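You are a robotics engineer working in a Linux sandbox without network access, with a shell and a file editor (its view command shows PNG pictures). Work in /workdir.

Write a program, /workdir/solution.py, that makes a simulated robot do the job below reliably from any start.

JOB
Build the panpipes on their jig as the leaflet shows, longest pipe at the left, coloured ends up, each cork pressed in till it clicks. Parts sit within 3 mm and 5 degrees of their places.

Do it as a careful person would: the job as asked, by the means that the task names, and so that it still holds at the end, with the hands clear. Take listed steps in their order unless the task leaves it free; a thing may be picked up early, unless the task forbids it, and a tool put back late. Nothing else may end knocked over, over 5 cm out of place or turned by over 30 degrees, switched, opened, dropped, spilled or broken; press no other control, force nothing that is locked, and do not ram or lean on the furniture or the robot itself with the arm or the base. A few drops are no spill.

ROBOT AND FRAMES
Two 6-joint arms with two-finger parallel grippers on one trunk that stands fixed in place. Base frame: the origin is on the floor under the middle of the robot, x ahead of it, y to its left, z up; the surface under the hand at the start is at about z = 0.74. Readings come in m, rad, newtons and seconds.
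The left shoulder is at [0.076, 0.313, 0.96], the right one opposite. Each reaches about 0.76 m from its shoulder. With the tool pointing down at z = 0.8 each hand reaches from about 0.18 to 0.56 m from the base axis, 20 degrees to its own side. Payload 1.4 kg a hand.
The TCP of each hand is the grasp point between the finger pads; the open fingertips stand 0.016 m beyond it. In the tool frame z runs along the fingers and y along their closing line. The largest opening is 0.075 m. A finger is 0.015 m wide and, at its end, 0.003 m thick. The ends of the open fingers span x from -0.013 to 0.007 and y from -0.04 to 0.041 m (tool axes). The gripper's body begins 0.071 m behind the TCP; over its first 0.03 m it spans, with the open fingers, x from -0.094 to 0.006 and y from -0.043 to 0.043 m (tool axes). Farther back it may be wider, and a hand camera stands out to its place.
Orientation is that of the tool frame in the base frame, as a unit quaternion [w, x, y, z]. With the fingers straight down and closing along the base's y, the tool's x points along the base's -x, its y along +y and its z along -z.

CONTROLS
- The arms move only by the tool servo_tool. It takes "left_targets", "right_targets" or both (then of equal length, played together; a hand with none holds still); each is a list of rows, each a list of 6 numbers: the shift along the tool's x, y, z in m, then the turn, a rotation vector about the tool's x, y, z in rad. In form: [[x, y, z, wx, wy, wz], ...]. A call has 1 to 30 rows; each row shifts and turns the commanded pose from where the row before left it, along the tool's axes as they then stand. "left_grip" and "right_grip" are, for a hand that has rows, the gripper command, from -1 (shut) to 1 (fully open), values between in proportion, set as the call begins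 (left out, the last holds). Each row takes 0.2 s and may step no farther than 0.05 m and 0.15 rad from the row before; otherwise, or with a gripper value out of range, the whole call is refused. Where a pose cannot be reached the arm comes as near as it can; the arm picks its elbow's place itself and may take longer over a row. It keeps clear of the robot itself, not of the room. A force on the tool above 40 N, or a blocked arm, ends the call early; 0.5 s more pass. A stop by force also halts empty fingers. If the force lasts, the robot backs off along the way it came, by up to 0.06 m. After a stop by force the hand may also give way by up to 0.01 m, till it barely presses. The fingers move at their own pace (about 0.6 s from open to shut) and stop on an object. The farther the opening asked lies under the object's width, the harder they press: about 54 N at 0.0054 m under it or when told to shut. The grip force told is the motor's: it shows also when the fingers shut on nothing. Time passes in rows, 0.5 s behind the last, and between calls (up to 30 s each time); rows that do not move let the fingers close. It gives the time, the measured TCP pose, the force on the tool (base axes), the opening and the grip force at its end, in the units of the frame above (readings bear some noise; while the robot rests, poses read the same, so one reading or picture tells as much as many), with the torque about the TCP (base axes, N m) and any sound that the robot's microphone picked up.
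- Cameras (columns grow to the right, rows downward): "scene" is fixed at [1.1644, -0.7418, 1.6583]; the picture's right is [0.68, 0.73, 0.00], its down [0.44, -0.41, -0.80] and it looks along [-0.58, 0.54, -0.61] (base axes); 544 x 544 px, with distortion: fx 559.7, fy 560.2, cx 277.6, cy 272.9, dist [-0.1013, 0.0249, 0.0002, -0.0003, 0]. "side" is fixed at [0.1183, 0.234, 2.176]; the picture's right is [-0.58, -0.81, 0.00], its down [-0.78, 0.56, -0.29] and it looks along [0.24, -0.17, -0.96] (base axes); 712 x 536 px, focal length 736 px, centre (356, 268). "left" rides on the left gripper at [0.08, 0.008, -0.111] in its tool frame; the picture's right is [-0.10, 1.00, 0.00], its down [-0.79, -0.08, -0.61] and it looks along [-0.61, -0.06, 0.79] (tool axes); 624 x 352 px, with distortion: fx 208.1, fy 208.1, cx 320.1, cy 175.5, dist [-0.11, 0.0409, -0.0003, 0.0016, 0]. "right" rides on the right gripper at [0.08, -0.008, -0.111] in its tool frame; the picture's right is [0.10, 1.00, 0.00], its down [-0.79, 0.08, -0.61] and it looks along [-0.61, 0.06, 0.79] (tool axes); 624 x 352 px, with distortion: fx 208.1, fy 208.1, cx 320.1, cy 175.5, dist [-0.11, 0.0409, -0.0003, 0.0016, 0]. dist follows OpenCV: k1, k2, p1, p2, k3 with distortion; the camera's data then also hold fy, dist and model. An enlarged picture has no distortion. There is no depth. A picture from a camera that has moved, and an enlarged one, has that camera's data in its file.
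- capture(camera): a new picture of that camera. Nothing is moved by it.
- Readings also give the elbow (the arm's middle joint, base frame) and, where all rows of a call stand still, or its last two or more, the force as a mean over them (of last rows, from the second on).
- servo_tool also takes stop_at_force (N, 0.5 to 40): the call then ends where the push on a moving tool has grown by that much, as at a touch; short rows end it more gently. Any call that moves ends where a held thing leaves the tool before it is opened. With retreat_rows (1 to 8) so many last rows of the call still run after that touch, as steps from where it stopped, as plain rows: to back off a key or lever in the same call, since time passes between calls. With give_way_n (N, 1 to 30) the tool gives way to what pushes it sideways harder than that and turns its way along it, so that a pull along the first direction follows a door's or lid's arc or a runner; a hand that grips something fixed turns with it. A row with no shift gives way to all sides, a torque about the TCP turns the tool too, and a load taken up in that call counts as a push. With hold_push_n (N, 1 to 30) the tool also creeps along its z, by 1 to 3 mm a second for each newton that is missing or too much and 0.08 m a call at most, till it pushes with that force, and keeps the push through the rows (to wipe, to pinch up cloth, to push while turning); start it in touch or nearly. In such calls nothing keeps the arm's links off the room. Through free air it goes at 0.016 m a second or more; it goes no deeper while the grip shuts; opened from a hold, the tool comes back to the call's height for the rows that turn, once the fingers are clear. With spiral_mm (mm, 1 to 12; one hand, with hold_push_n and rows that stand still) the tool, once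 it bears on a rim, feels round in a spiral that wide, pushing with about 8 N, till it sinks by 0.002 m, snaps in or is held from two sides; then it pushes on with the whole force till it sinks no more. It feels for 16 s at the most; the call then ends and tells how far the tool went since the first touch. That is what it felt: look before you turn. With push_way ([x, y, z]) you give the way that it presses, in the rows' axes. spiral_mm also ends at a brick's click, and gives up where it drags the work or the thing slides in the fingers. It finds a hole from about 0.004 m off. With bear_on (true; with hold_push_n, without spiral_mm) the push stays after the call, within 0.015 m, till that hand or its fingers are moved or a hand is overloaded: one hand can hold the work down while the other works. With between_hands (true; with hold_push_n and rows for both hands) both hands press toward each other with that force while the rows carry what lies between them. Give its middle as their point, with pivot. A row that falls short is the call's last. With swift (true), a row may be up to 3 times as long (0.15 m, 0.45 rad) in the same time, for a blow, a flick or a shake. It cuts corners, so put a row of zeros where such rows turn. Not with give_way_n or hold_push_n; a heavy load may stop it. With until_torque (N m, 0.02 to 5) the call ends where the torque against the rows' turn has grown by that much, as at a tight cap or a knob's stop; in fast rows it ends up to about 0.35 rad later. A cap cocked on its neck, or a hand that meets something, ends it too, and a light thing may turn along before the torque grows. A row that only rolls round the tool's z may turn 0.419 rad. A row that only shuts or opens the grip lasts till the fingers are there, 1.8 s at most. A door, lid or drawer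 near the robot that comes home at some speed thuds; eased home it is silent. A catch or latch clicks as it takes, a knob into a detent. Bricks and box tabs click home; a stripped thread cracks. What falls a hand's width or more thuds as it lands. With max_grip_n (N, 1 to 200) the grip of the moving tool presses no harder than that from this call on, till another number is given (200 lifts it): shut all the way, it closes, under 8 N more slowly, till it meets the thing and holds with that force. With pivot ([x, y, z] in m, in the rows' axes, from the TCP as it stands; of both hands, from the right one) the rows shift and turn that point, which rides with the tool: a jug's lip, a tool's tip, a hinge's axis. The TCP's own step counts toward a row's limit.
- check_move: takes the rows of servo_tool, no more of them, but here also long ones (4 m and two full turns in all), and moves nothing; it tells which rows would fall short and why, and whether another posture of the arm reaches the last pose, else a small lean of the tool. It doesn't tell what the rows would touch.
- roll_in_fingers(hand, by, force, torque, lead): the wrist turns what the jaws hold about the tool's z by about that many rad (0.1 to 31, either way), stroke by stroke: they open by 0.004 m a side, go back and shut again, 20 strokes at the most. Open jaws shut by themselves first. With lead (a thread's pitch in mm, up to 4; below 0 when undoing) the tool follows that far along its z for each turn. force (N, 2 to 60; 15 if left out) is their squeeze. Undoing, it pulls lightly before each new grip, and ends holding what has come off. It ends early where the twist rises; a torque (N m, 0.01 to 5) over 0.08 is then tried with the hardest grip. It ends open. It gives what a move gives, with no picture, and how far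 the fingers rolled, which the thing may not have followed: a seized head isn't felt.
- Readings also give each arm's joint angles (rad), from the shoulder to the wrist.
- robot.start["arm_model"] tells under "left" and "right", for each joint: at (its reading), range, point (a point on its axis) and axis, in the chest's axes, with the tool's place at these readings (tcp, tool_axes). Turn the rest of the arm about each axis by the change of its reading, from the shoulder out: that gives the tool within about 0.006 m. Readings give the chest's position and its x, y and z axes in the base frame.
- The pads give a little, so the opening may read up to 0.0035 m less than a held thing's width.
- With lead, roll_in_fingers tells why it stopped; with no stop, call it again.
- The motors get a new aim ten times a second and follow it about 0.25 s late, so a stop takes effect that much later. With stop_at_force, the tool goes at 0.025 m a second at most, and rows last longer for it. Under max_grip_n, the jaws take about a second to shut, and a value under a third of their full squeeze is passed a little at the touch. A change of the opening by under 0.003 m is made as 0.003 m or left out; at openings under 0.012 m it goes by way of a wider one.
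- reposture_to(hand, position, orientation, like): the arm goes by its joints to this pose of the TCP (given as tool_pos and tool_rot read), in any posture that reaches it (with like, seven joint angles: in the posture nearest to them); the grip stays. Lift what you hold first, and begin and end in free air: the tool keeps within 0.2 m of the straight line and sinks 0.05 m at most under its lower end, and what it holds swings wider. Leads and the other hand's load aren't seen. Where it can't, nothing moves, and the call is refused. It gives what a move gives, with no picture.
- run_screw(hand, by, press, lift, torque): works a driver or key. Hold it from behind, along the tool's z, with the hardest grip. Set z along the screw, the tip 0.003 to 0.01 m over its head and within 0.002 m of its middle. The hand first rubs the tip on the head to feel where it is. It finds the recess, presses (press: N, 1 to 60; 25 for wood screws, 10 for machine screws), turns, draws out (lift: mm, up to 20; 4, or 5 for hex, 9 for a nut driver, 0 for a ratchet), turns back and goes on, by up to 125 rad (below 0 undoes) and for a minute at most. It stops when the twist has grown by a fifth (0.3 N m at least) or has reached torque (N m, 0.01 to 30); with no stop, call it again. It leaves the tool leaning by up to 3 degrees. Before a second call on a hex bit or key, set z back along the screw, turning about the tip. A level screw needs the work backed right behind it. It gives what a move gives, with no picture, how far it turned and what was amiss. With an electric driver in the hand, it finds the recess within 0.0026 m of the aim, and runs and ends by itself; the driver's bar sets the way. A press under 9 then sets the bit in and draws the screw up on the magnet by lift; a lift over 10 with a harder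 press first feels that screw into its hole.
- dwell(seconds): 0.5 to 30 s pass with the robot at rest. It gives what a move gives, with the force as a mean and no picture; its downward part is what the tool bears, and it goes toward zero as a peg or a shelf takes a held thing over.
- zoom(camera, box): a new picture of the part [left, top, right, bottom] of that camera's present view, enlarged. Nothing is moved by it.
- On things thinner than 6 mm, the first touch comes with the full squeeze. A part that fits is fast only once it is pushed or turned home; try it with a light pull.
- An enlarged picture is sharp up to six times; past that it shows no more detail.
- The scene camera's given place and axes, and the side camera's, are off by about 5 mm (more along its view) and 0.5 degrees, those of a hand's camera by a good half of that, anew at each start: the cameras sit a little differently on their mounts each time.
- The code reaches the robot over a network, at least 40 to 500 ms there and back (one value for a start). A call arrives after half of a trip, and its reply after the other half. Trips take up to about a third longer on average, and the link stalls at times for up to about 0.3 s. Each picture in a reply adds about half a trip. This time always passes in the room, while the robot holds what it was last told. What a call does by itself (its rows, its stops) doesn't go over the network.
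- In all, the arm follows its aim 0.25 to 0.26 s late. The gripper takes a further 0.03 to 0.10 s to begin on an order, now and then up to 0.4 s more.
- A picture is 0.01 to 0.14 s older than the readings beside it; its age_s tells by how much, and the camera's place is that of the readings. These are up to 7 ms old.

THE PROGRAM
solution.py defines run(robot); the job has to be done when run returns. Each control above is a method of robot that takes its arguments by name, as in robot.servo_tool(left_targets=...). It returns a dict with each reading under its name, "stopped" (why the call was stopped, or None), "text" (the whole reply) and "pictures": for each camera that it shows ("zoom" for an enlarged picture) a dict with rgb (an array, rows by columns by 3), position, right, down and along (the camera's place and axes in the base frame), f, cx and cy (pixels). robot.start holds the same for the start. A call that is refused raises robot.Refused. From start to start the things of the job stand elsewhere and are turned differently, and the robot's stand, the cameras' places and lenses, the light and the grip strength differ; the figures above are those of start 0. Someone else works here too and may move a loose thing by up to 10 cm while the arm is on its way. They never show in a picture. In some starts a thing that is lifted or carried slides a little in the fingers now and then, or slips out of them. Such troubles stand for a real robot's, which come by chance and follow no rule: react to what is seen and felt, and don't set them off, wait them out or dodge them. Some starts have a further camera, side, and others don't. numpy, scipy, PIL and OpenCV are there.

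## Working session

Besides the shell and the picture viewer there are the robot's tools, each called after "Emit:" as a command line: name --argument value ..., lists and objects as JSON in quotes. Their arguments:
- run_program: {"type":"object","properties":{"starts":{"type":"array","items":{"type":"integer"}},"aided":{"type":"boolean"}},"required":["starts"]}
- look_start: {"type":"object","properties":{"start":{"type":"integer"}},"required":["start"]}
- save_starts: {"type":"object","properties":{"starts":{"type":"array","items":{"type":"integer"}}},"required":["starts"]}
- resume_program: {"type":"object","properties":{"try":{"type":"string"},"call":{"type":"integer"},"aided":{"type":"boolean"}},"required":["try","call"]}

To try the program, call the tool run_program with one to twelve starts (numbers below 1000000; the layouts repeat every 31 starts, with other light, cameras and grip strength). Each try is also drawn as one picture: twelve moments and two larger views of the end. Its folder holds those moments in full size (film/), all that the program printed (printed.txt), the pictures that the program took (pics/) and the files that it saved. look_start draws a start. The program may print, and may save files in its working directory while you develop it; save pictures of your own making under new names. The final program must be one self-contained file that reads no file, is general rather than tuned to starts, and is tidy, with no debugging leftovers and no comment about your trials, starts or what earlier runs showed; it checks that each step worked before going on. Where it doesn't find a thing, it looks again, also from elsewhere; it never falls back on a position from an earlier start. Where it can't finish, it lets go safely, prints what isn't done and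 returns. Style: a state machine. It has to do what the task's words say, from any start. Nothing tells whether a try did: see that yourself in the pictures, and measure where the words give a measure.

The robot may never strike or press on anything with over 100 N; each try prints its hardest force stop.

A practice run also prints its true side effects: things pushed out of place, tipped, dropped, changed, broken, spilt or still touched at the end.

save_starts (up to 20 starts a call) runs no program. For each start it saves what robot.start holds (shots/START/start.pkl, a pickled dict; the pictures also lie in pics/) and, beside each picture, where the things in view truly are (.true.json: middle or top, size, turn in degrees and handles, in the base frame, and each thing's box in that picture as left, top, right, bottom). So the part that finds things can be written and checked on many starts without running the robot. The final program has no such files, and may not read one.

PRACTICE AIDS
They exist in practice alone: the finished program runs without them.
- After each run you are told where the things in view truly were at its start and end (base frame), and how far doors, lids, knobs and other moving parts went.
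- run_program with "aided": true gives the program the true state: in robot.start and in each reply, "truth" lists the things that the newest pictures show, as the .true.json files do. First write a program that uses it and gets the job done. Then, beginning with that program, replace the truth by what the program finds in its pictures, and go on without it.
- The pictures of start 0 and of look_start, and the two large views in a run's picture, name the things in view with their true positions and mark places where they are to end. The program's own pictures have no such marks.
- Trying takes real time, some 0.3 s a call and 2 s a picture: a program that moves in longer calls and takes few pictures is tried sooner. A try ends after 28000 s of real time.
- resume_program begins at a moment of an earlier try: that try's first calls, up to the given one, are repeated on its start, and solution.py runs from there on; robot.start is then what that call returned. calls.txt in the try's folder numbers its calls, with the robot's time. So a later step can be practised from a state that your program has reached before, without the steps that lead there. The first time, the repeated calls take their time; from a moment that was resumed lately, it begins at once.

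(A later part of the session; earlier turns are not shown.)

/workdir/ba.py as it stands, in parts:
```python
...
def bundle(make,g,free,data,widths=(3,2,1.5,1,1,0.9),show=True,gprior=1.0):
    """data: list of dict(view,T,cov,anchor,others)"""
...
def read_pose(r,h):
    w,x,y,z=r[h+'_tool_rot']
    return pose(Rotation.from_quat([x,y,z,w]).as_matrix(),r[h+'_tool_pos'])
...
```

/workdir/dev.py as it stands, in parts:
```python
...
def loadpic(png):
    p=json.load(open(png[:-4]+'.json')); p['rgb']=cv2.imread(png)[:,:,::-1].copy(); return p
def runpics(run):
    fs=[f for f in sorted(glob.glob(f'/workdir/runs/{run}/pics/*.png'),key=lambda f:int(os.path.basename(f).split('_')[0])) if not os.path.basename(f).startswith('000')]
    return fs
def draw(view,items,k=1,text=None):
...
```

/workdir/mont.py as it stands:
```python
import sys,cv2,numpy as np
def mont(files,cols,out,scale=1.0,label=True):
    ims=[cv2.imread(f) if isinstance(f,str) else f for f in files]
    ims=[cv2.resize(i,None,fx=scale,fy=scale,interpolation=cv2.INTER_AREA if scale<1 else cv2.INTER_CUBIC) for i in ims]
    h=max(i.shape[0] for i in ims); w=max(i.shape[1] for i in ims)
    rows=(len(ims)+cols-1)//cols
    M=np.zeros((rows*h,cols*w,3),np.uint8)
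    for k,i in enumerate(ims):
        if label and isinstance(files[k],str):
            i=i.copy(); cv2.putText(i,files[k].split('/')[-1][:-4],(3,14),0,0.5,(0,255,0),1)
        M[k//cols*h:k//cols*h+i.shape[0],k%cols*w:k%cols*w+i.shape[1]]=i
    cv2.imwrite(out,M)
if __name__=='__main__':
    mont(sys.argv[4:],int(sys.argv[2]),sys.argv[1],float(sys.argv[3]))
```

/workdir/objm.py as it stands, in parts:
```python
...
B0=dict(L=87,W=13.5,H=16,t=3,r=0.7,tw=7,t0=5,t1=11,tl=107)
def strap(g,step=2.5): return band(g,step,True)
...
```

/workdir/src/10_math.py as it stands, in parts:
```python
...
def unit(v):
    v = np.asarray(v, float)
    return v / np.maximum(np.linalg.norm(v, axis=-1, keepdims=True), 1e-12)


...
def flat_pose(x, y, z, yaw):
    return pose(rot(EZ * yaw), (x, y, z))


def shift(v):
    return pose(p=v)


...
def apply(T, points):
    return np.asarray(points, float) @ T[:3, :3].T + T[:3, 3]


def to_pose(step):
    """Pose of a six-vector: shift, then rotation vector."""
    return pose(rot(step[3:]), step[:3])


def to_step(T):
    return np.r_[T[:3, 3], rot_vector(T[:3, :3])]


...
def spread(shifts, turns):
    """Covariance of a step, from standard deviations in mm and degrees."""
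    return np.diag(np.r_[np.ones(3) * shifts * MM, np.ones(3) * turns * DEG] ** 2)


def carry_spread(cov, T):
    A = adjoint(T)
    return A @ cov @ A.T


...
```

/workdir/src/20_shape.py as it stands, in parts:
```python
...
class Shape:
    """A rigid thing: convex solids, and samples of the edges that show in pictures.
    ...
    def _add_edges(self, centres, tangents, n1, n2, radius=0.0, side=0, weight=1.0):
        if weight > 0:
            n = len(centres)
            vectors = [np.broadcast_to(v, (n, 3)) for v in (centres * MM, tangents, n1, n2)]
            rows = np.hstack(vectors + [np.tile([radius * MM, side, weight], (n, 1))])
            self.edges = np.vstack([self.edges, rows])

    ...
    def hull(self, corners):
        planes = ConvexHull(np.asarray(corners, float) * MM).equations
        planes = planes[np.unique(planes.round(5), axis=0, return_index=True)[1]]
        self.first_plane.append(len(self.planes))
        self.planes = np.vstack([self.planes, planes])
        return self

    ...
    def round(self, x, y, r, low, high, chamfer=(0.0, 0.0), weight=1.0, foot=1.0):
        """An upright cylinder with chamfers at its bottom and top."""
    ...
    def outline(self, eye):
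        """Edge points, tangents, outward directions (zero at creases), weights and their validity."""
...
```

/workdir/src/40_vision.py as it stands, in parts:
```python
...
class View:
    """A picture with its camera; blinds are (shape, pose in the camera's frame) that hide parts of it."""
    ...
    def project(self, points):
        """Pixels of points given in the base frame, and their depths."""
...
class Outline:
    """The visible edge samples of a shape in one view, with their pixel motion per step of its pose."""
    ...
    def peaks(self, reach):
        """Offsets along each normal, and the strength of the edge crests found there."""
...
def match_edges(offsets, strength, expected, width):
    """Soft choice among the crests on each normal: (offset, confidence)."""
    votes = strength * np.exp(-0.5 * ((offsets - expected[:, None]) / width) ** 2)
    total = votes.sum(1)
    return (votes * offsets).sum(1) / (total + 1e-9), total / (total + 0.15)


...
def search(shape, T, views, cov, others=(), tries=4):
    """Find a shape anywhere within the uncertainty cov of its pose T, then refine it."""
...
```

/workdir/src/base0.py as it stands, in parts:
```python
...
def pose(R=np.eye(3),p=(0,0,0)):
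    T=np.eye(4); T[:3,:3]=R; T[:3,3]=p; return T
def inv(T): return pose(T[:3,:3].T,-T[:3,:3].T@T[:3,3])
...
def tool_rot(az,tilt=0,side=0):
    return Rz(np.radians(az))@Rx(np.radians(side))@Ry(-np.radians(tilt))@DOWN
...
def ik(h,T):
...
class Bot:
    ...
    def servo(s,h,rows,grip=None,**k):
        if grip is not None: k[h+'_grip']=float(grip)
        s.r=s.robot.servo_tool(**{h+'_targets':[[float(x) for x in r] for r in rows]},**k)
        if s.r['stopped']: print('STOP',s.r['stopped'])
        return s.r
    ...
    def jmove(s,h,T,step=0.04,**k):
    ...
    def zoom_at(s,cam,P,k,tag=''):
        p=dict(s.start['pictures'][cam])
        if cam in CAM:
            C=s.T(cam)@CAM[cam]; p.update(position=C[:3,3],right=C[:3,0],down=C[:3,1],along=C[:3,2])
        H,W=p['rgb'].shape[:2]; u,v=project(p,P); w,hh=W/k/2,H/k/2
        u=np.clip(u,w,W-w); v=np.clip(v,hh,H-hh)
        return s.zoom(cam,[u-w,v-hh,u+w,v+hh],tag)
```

View /workdir/v/a.png

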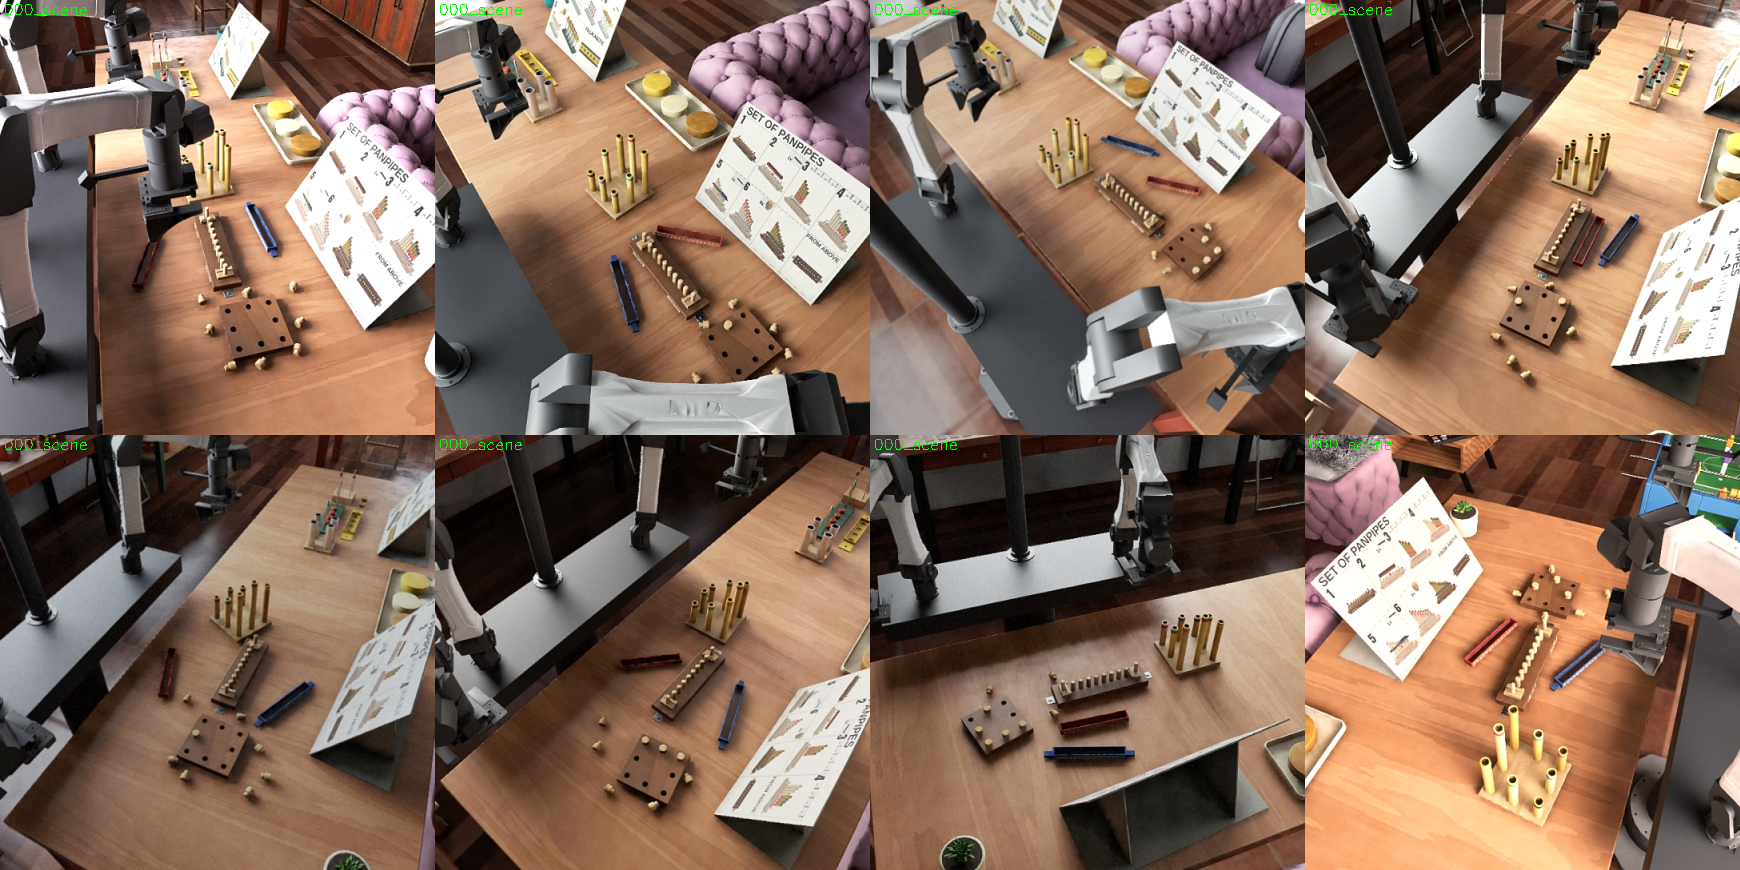

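```bash
cd /workdir; cat > exp.py <<'E'
def run(robot):
    b=Bot(robot)
    Z=[[0]*6]*4
    b.jmove('left',pose(tool_rot(0,0),[0.30,0.3,0.93]))
    b.jmove('right',pose(tool_rot(0,0),[0.28,-0.35,0.93]))
    for h in ('left','right'):
        for g in (1,0.5,0,-0.5,-1):
            b.servo(h,Z,grip=g); b.servo(h,Z)
            b.zoom_at(h,(b.T(h)@[0,0,-0.005,1])[:3],2.6,'own')
        b.servo(h,Z,grip=1)
    b.jmove('right',pose(tool_rot(90,52),[0.33,-0.13,0.95]))
    for az,g in ((0,-1),(0,1),(-25,1),(-60,1),(-90,1)):
        b.jmove('left',pose(tool_rot(az,0),[0.30,0.03,0.89])); b.servo('left',Z,grip=g)
        b.zoom_at('right',(b.T('left')@[-0.035,0,-0.03,1])[:3],3.5,'side')
        if az==0: b.zoom_at('right',(b.T('left')@[-0.01,0,-0.0,1])[:3],6,'side')
    b.jmove('left',pose(tool_rot(0,0),[0.30,0.10,0.82])); b.servo('left',Z,grip=1)
    b.jmove('right',pose(tool_rot(90,52),[0.33,-0.23,1.0]))
    b.zoom_at('right',(b.T('left')@[-0.035,0,-0.09,1])[:3],1.8,'side')
    b.zoom_at('side',np.array([0.598,0.108,0.748]),6,'strap')
    b.jmove('left',pose(tool_rot(0,0),[0.30,0.3,0.93]))
    for az,t,p in ((40,50,[0.46,-0.03,0.83]),(0,45,[0.50,0.0,0.83]),(60,30,[0.5,-0.05,0.85])):
        T=pose(tool_rot(az,t),p)
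        if ik('right',T) is None: print('no',az); continue
        b.jmove('right',pose(tool_rot(az,t),[0.42,-0.1,0.92])); b.jmove('right',T); b.servo('right',Z)
        b.zoom_at('right',np.array([0.555,0.055,0.748]),3,'strap')
    print(b.r['right_tool_rot'],b.r['right_tool_pos'],b.r['right_finger_gap'])
E
cat src/base0.py exp.py > solution.py
```

```text
(no output)
```

Emit:
run_program --starts '[0]'

```text
start 0: the program ran to its end; ended at 84 s after 70 calls; force stops 0; side effects: none; picture: runs/008_start0/film.png
truly, at the start (base frame, m): plain band middle [0.327, 0.029, 0.748], turned 47.0 degrees; strap band middle [0.598, 0.108, 0.748], turned -131.0 degrees; cane pipe middle [0.612, 0.31, 0.838], turned -98.0 degrees; cane pipe middle [0.605, 0.258, 0.829], turned -98.0 degrees; cane pipe middle [0.619, 0.361, 0.821], turned -98.0 degrees; cane pipe middle [0.568, 0.369, 0.81], turned -98.0 degrees; cane pipe middle [0.554, 0.266, 0.804], turned -98.0 degrees; cane pipe middle [0.509, 0.324, 0.797], turned -98.0 degrees; cane pipe middle [0.502, 0.273, 0.792], turned -98.0 degrees; cane pipe middle [0.516, 0.376, 0.788], turned -98.0 degrees; tuning cork middle [0.45, -0.077, 0.749], turned 116.0 degrees; tuning cork middle [0.443, -0.16, 0.76], turned -90.0 degrees; tuning cork middle [0.439, -0.252, 0.749], turned 9.0 degrees; tuning cork middle [0.504, -0.071, 0.749], turned 151.0 degrees; tuning cork middle [0.477, -0.263, 0.749], turned 122.0 degrees; tuning cork middle [0.635, -0.143, 0.749], turned -48.0 degrees
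truly, at the end (base frame, m): plain band middle [0.327, 0.029, 0.748], turned 47.0 degrees; strap band middle [0.598, 0.108, 0.748], turned -131.0 degrees; cane pipe middle [0.612, 0.31, 0.838], turned -98.0 degrees; cane pipe middle [0.605, 0.258, 0.829], turned -98.0 degrees; cane pipe middle [0.619, 0.361, 0.821], turned -98.0 degrees; cane pipe middle [0.568, 0.369, 0.81], turned -98.0 degrees; cane pipe middle [0.554, 0.266, 0.804], turned -98.0 degrees; cane pipe middle [0.509, 0.324, 0.797], turned -98.0 degrees; cane pipe middle [0.502, 0.273, 0.792], turned -98.0 degrees; cane pipe middle [0.516, 0.376, 0.788], turned -98.0 degrees; tuning cork middle [0.45, -0.077, 0.749], turned 116.0 degrees; tuning cork middle [0.443, -0.16, 0.76], turned -90.0 degrees; tuning cork middle [0.439, -0.252, 0.749], turned 9.0 degrees; tuning cork middle [0.504, -0.071, 0.749], turned 151.0 degrees; tuning cork middle [0.477, -0.263, 0.749], turned 122.0 degrees; tuning cork middle [0.635, -0.143, 0.749], turned -48.0 degrees
[0.224, -0.487, 0.835, 0.127] [0.4989, -0.0521, 0.85] 0.075
```

```bash
cd /workdir; ls runs/008_start0/pics/*.png | xargs -n1 basename | tr '\n' ' '; python3 mont.py v/a.png 3 1 $(ls runs/008_start0/pics/*zoom.png | tail -11)
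```

```text
000_left.png 000_right.png 000_scene.png 000_side.png 006_zoom.png 009_zoom.png 013_zoom.png 016_zoom.png 020_zoom.png 025_zoom.png 028_zoom.png 032_zoom.png 035_zoom.png 039_zoom.png 045_zoom.png 046_zoom.png 050_zoom.png 051_zoom.png 054_zoom.png 058_zoom.png 062_zoom.png 067_zoom.png 068_zoom.png 074_zoom.png 079_zoom.png 084_zoom.png 
```

View /workdir/v/a.png

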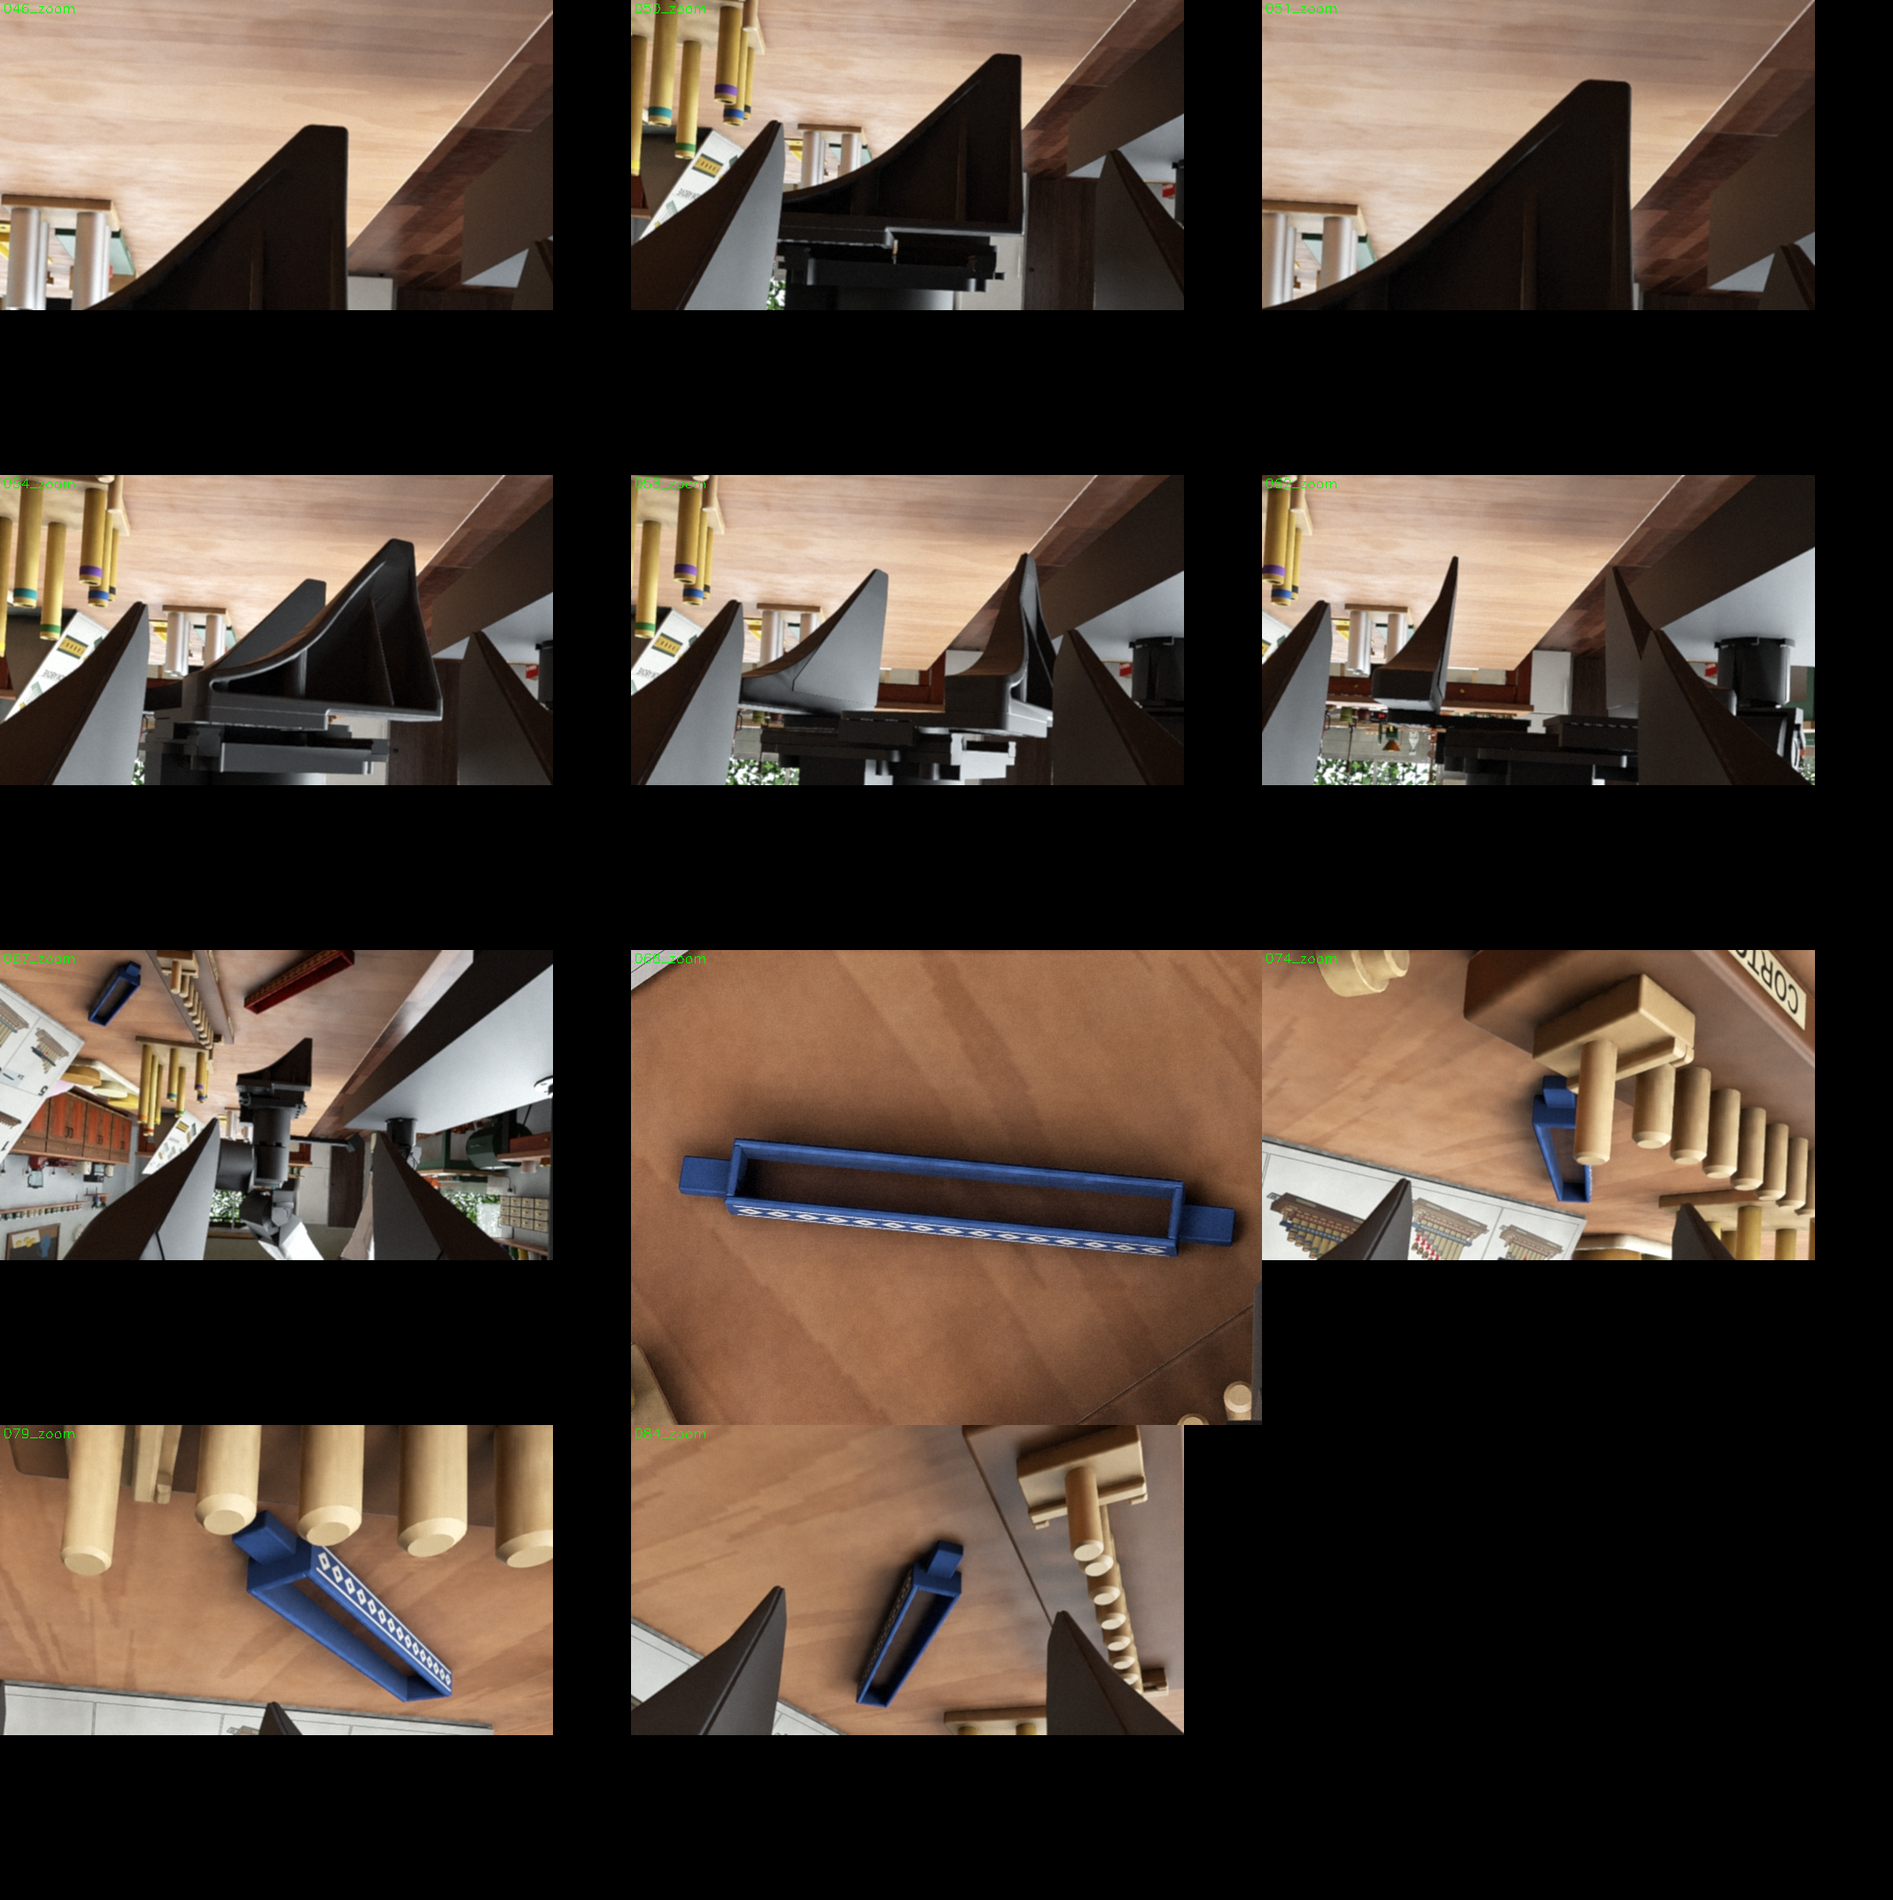

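```bash
cd /workdir; cat > t.py <<'E'
from ba import *
log=pickle.load(open('runs/008_start0/log.pkl','rb')); fs=runpics('008_start0')
print(len(log),len(fs))
def rect(k,h,plane,xr,zr,res=0.2):
    v=View(loadpic(fs[k])); T=read_pose(log[k]['r'],h)
    xs=np.arange(*xr,res); zs=np.arange(*zr,res); X,Z=np.meshgrid(xs,zs)
    P=np.stack([X,0*X+plane,Z],-1) if plane is not None else np.stack([0*X-3,X,Z],-1)
    uv=v.project(apply(T,P.reshape(-1,3)*MM))[0].reshape(*X.shape,2).astype(np.float32)
    im=cv2.remap(v.rgb[:,:,::-1],uv,None,cv2.INTER_CUBIC); im=(255*(im/255.)**0.6).astype(np.uint8)
    for x in range(xr[0],xr[1],10):
        u=int((x-xr[0])/res); im[::4,u]=(0,255,0); cv2.putText(im,str(x),(u+2,10),0,0.35,(255,0,0))
    for z in range(zr[0],zr[1],10):
        u=int((z-zr[0])/res); im[u,::4]=(0,255,0); cv2.putText(im,str(z),(2,u+10),0,0.35,(255,0,0))
    return im
mont([rect(10,'left',-2,(-110,30),(-100,40)),rect(12,'left',-39,(-110,30),(-100,40)),rect(16,'left',None,(-70,70),(-100,40))],3,'v/a.png',0.9)
mont(fs[0:10:2]+fs[1:2],3,'v/b.png')
for l in log[:10]: print(l['cam'],l['r'][l['cam']+'_finger_gap'],l['pic']['f'])
E
python3 t.py
```

```text
22 22
left 0.075 515.0
left 0.056 515.0
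left 0.038 515.0
left 0.019 515.0
left 0.0 515.0
right 0.075 515.0
right 0.056 515.0
right 0.038 515.0
right 0.019 515.0
right 0.0 515.0
```

View /workdir/v/a.png

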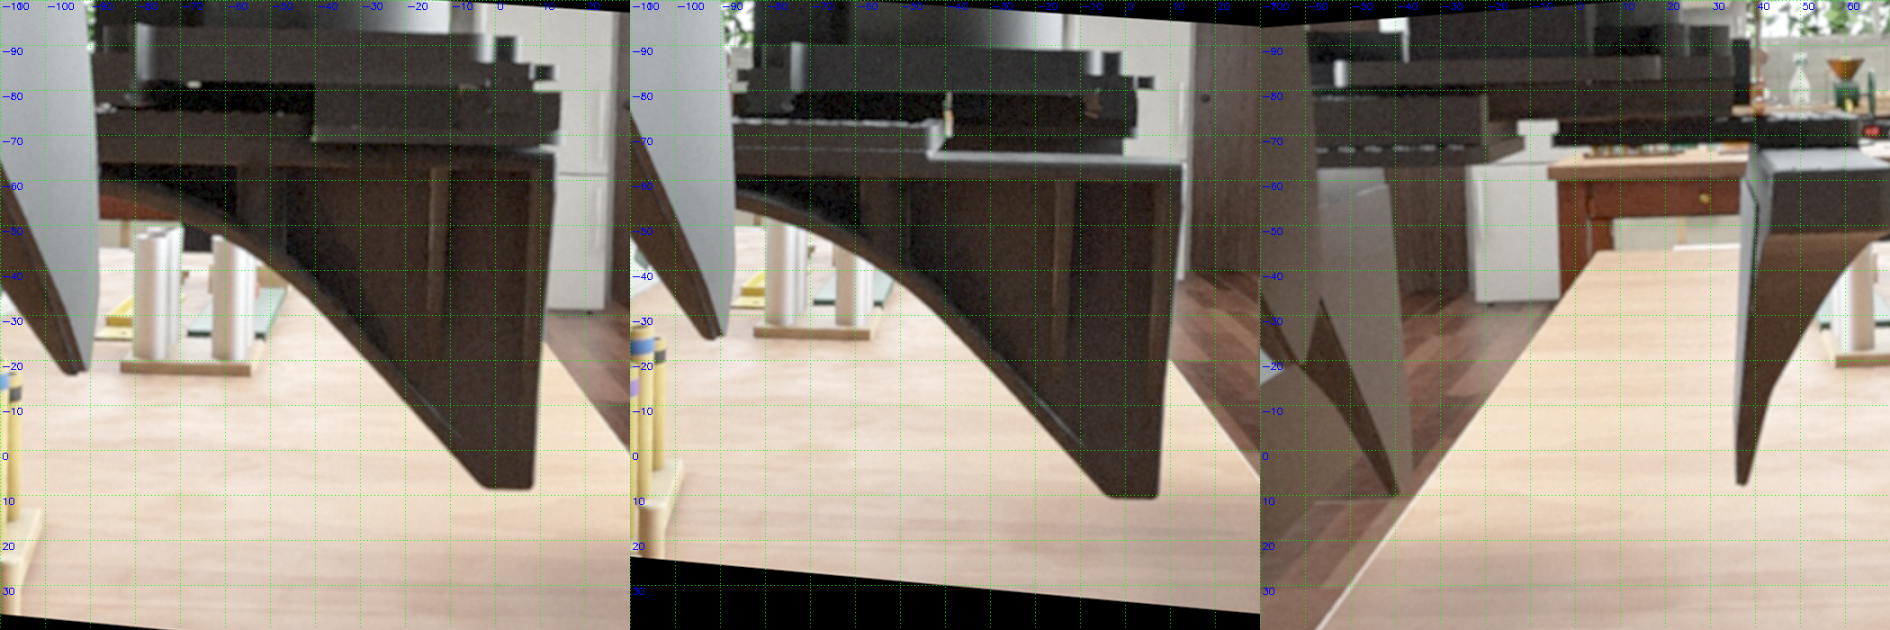

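View /workdir/v/b.png

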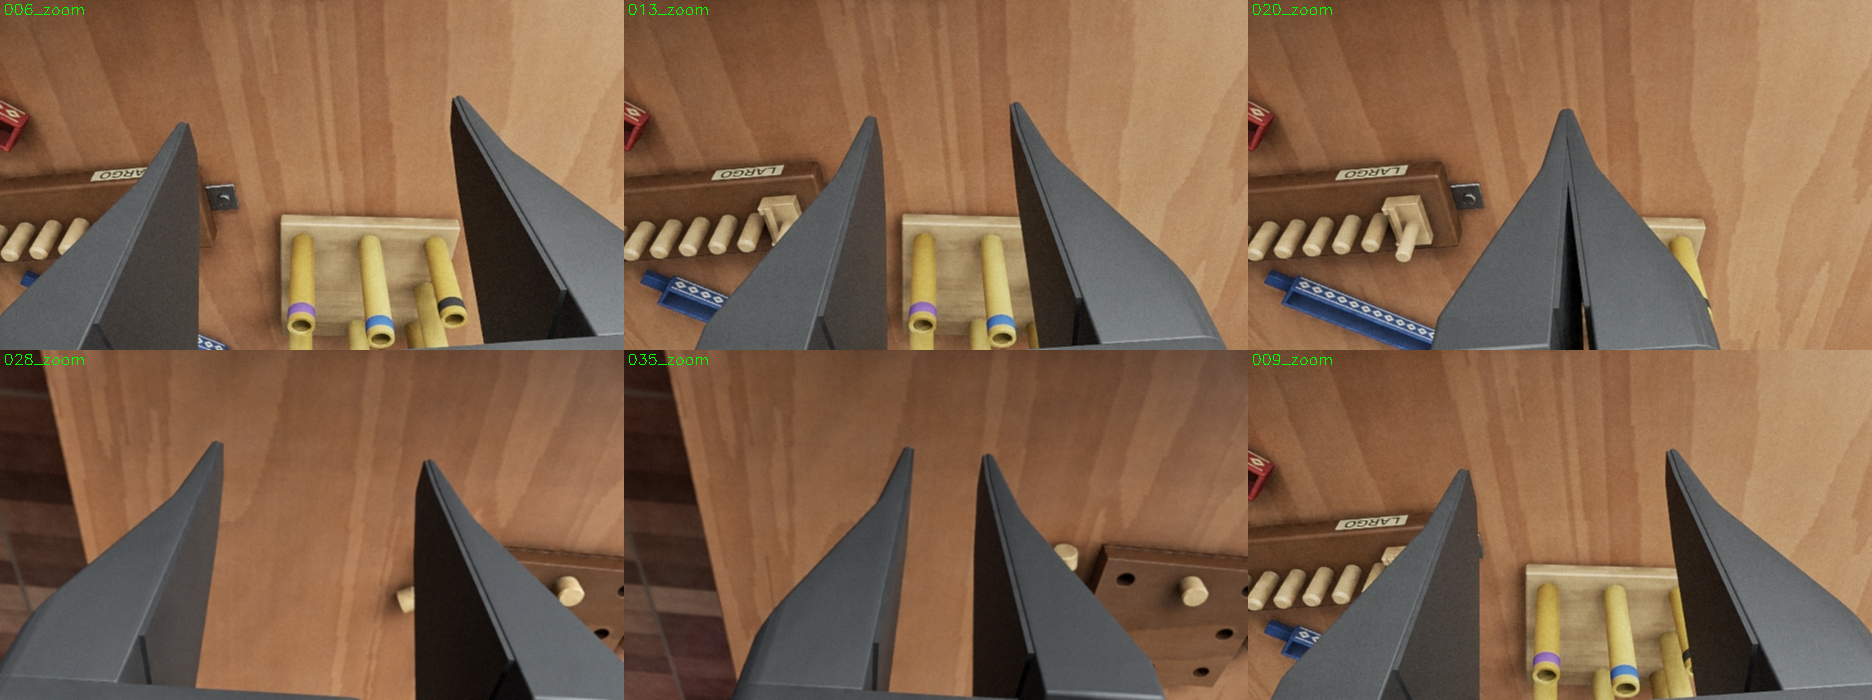

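```bash
cd /workdir; cat > t.py <<'E'
from ba import *
log=pickle.load(open('runs/008_start0/log.pkl','rb')); fs=runpics('008_start0')
def fing(g,gap):
    s=Shape(1.5)
    for e in (-1,1):
        P=lambda x,y,z:np.array([x,e*(gap/2+y),z])
        X=6.5
        I0,I1,I2,I3=P(X,g['y0'],16),P(g['x0'],g['y0'],16),P(g['x1'],g['y1'],-22),P(g['x2'],g['y2'],-40)
        A,B,C=P(X,g['t0'],16),P(X,g['t1'],g['zk']),P(X,g['t2'],-34)
        ey=e*EY; back=unit([-1,0,1])
        def L(a,b,n1,n2,n,w=1):
            s._add_edges(a+np.outer((np.arange(n)+0.5)/n,b-a),unit(b-a),n1,n2,weight=w)
        L(A,B,EX,unit(ey+0.2*EZ),12); L(B,C,EX,unit(ey+0.4*EZ),16); L(I0,A,EX,EZ,2,3); L(I0,I1,-ey,EZ,6)
        L(I1,I2,-ey,back,24); L(I2,I3,-ey,back,10)
        L(I0,P(X,g['y3'],-34),EX,-ey,20,0.3)
        s.hull([I0,I1,I2,A,P(g['x0'],g['t0'],16),P(g['x1'],6,-22),P(X,6,-22),P(X,g['y1'],-22)])
    return s
g=dict(y0=0,y1=0.5,y2=1,y3=1,x0=-5,x1=-45,x2=-66,t0=2.3,t1=5.5,t2=18,zk=-4)
items=[]
for k in list(range(10))+[10,11,12,13,14,15]:
    v=View(loadpic(fs[k])); h=log[k]['cam'] if k<10 else 'left'; T=read_pose(log[k]['r'],h)
    gap=[75,56.25,37.5,18.75,0][k%5] if k<10 else log[k]['r']['left_finger_gap']*1000
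    if k<10:
        T0=inv(View(loadpic(fs[k//5*5])).pose)@read_pose(log[k//5*5]['r'],h); T=v.pose@T0
    items.append(dict(v=v,T=T,gap=gap,grp=k//5 if k<10 else k-8))
for grp in range(8):
    its=[i for i in items if i['grp']==grp]; i=its[0]
    cov=carry_spread(spread(3,0.3),shift([0.08,0,-0.111])) if grp<2 else spread([6,3,6],2)
    F=search(fing(g,i['gap']),i['T'],[i['v']],cov); d=inv(i['T'])@F.pose
    for i in its: i['T0']=i['T']; i['T']=i['T']@d; i['cov']=cov
    print(grp,F.share,to_step(d)/U)
names=list(g); g0=dict(g)
for width in (5,4,3,3,2,2,1.5,1.5,1,1,0.8,0.8):
    n=len(names); H=np.zeros((n+48,n+48)); b=np.zeros(n+48); H[:n,:n]=np.eye(n)/9; b[:n]=[(g0[k]-g[k])/9 for k in names]; done=set(); rs=[]
    for i in items:
        S=fing(g,i['gap']); v=i['v']; o=Outline(v,S,i['T']); sl=slice(n+6*i['grp'],n+6*i['grp']+6)
        off,st=o.peaks(int(3*width)+1); found,sure=match_edges(off,st,np.zeros(len(off)),width)
        eye=apply(inv(i['T']),v.pose[:3,3]); J=np.zeros((len(off),n+48))
        J[:,:n]=np.array([((v.project(apply(i['T'],fing({**g,k:g[k]+0.01},i['gap']).outline(eye)[0][o.index]))[0]-o.pixels)*o.normals).sum(1)/0.01 for k in names]).T
        J[:,sl]=o.slopes; w=o.weights*sure/(0.6*width)**2
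        H+=J.T@(J*w[:,None]); b+=J.T@(w*found); rs.append(np.sqrt((w*found**2).sum()/w.sum()))
        if i['grp'] not in done:
            done.add(i['grp']); K=np.linalg.inv(i['cov']); H[sl,sl]+=K; b[sl]-=K@to_step(inv(i['T0'])@i['T'])
    x=np.linalg.solve(H,b)
    for k,d in zip(names,x): g[k]+=d
    for i in items: i['T']=i['T']@to_pose(x[n+6*i['grp']:n+6*i['grp']+6])
print({k:round(v,2) for k,v in g.items()},np.round(rs,2))
for k in (0,5,10,12,14): print(to_step(inv(items[k]['T0'])@items[k]['T'])/U)
mont([draw(items[k]['v'],[(fing(g,items[k]['gap']),items[k]['T'])]) for k in (0,4,8,11,12,14)],3,'v/a.png')
out={h:[] for h in HANDS}
for s in range(31):
    d=pickle.load(open(f'shots/{s}/start.pkl','rb'))
    for h in HANDS:
        v=View(d['pictures'][h]); T=read_pose(d,h); F=search(fing(g,75),T,[v],carry_spread(spread(3,0.3),shift([0.08,0,-0.111])))
        out[h].append(np.r_[to_step(inv(T)@F.pose)/U,F.share])
for h in HANDS: print(h,np.median(out[h],0),np.std(out[h],0))
E
python3 t.py
```

```text
0 0.6733518685064067 [ 0.739  1.708 -1.634  0.233  1.324 -0.446]
1 0.6587957224837827 [ 4.389  1.991 -1.862  0.002  1.142 -0.142]
2 0.8595499242779363 [  2.69    1.783 -13.803  -6.124   1.295   2.916]
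3 0.895285269057392 [  2.546   0.999 -12.472  -2.466   0.506   2.869]
4 0.8154429647162904 [-0.864 -0.355 -0.207  0.47   0.357  2.156]
5 0.801927598084838 [-1.333 -0.331 -2.018  1.782  0.349  3.197]
6 0.8425376029252918 [  2.975   1.567 -10.964   2.84   -5.788  -0.719]
7 0.7765588623769606 [12.739  3.806 -4.742 -2.081 -0.797  1.514]
{'y0': np.float64(0.07), 'y1': np.float64(1.84), 'y2': np.float64(3.77), 'y3': np.float64(2.19), 'x0': np.float64(-6.73), 'x1': np.float64(-41.34), 'x2': np.float64(-64.45), 't0': np.float64(2.91), 't1': np.float64(7.58), 't2': np.float64(17.18), 'zk': np.float64(-10.89)} [0.45 0.62 0.71 0.57 0.71 0.51 0.61 0.71 0.55 0.81 0.31 0.47 0.36 0.5  0.7  0.65]
[ 0.21   1.726 -0.451  0.435 -0.062 -0.311]
[ 3.839  2.047 -0.57  -0.182 -0.277 -0.219]
[ 2.273  0.862 -8.966 -1.847 -0.29   1.916]
[-1.365 -3.435  2.752 -2.213  0.978  1.69 ]
[ -0.28   -3.422 -12.23    2.62   -3.867  -1.714]
left [-0.572  0.211 -1.953 -0.001 -0.177  0.144  0.932] [3.406 1.716 3.248 0.135 0.124 0.164 0.014]
right [-1.2    0.106 -1.547 -0.099 -0.215 -0.231  0.936] [2.501 1.626 2.769 0.145 0.131 0.104 0.013]
```

View /workdir/v/a.png

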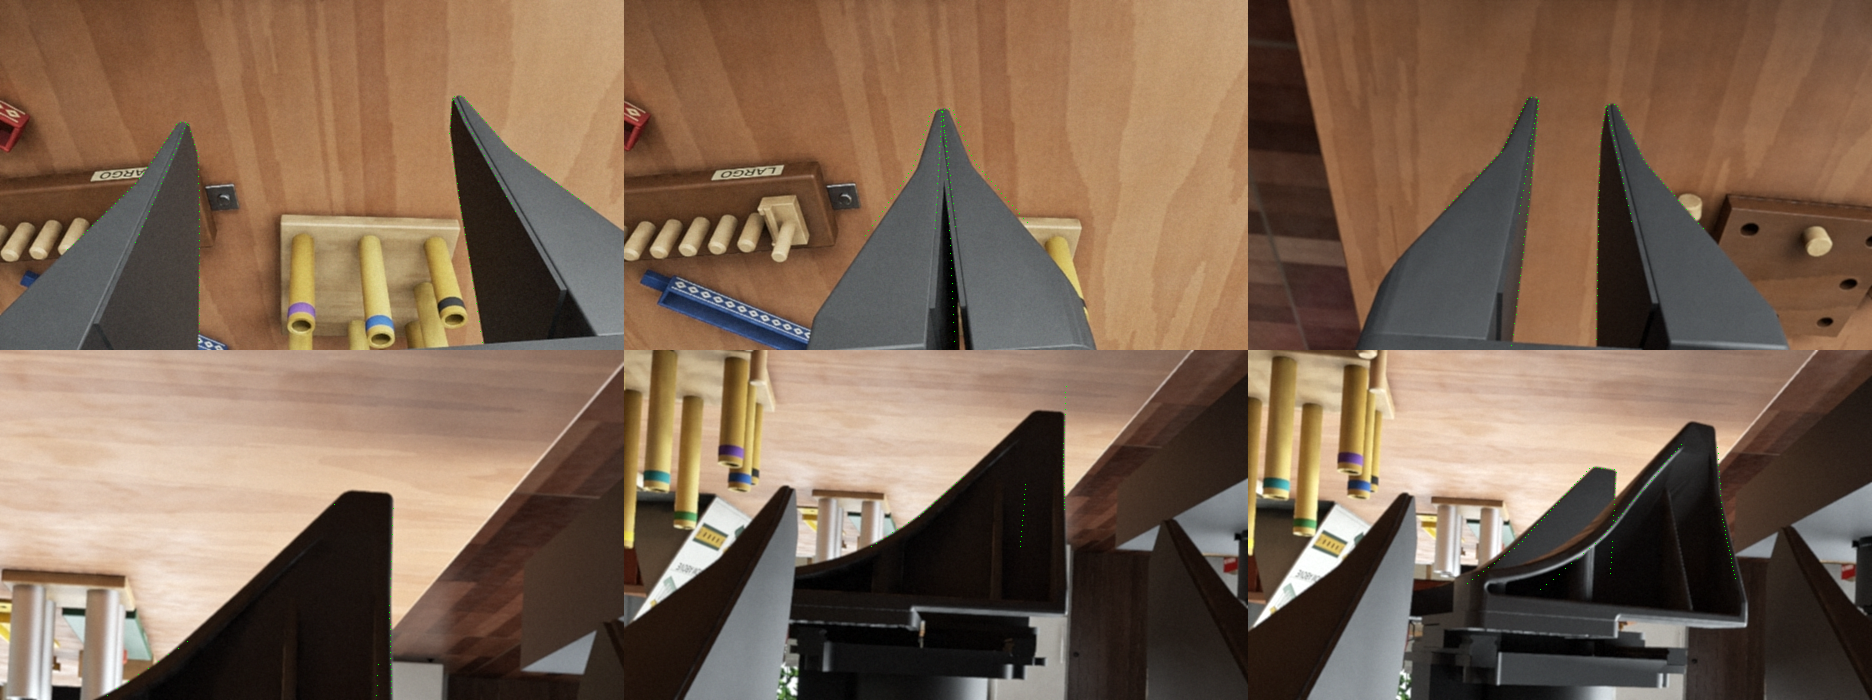

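```bash
cd /workdir; cat > t.py <<'E'
from ba import *
exec(open('objm.py').read())
fs=runpics('008_start0')
T0=flat_pose(0.598,0.108,0.74,(-131+90)*DEG)
S=strap(B0); data=[]
for k in (18,19,20,21):
    v=View(loadpic(fs[k])); cov=spread([6,6,4],[2,1.5,1.5]); F=search(S,T0,[v],cov); print(F.share,to_step(inv(T0)@F.pose)/U)
    data.append(dict(view=v,T=F.pose,cov=cov,anchor=T0))
def rect(v,T,plane,res=0.15):
    ys=np.arange(-112,112,res); zs=np.arange(22,-6,-res); Y,Z=np.meshgrid(ys,zs)
    P=np.stack([0*Y+plane,Y,Z],-1)
    uv=v.project(apply(T,P.reshape(-1,3)*MM))[0].reshape(*Y.shape,2).astype(np.float32)
    im=cv2.remap(v.rgb[:,:,::-1],uv,None,cv2.INTER_CUBIC); im=(255*(im/255.)**0.6).astype(np.uint8)
    for x in range(-110,112,10):
        u=int((x+112)/res); im[::4,u]=(0,255,0); cv2.putText(im,str(x),(u+2,10),0,0.35,(255,0,0))
    for z in (0,8,16):
        u=int((22-z)/res); im[u,::4]=(0,255,0)
    return im
ims=[]
for d in (data[0],data[2]):
    e=np.sign(apply(inv(d['T']),d['view'].pose[:3,3])[0]); ims.append(rect(d['view'],d['T'],13.5*e))
g=bundle(strap,B0,['tw','t0','t1','tl'],data,show=False,gprior=2)
ims.append(np.hstack([draw(d['view'],[(strap(g),d['T'])],3)[y:y+600,x:x+740] for d,x,y in ((data[2],650,200),(data[3],650,250))]))
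cv2.imwrite('v/a.png',np.vstack([i[:,:1480] for i in ims]))
E
python3 t.py
```

```text
0.8265075025361327 [-2.172 -2.499 -5.763 -2.327 -2.07  -0.9  ]
0.6706232526266157 [-11.977   0.665   5.825   2.056  -0.202   1.213]
0.6952122198916312 [-6.87  13.44  -2.222  2.12  -0.069  1.913]
0.6107280900512271 [-12.101   3.701  -0.104  -0.372  -1.879   2.372]
dict(L=87.00,W=13.50,H=16.00,t=3.00,r=0.70,tw=7.02,t0=3.38,t1=9.23,tl=107.54)
```

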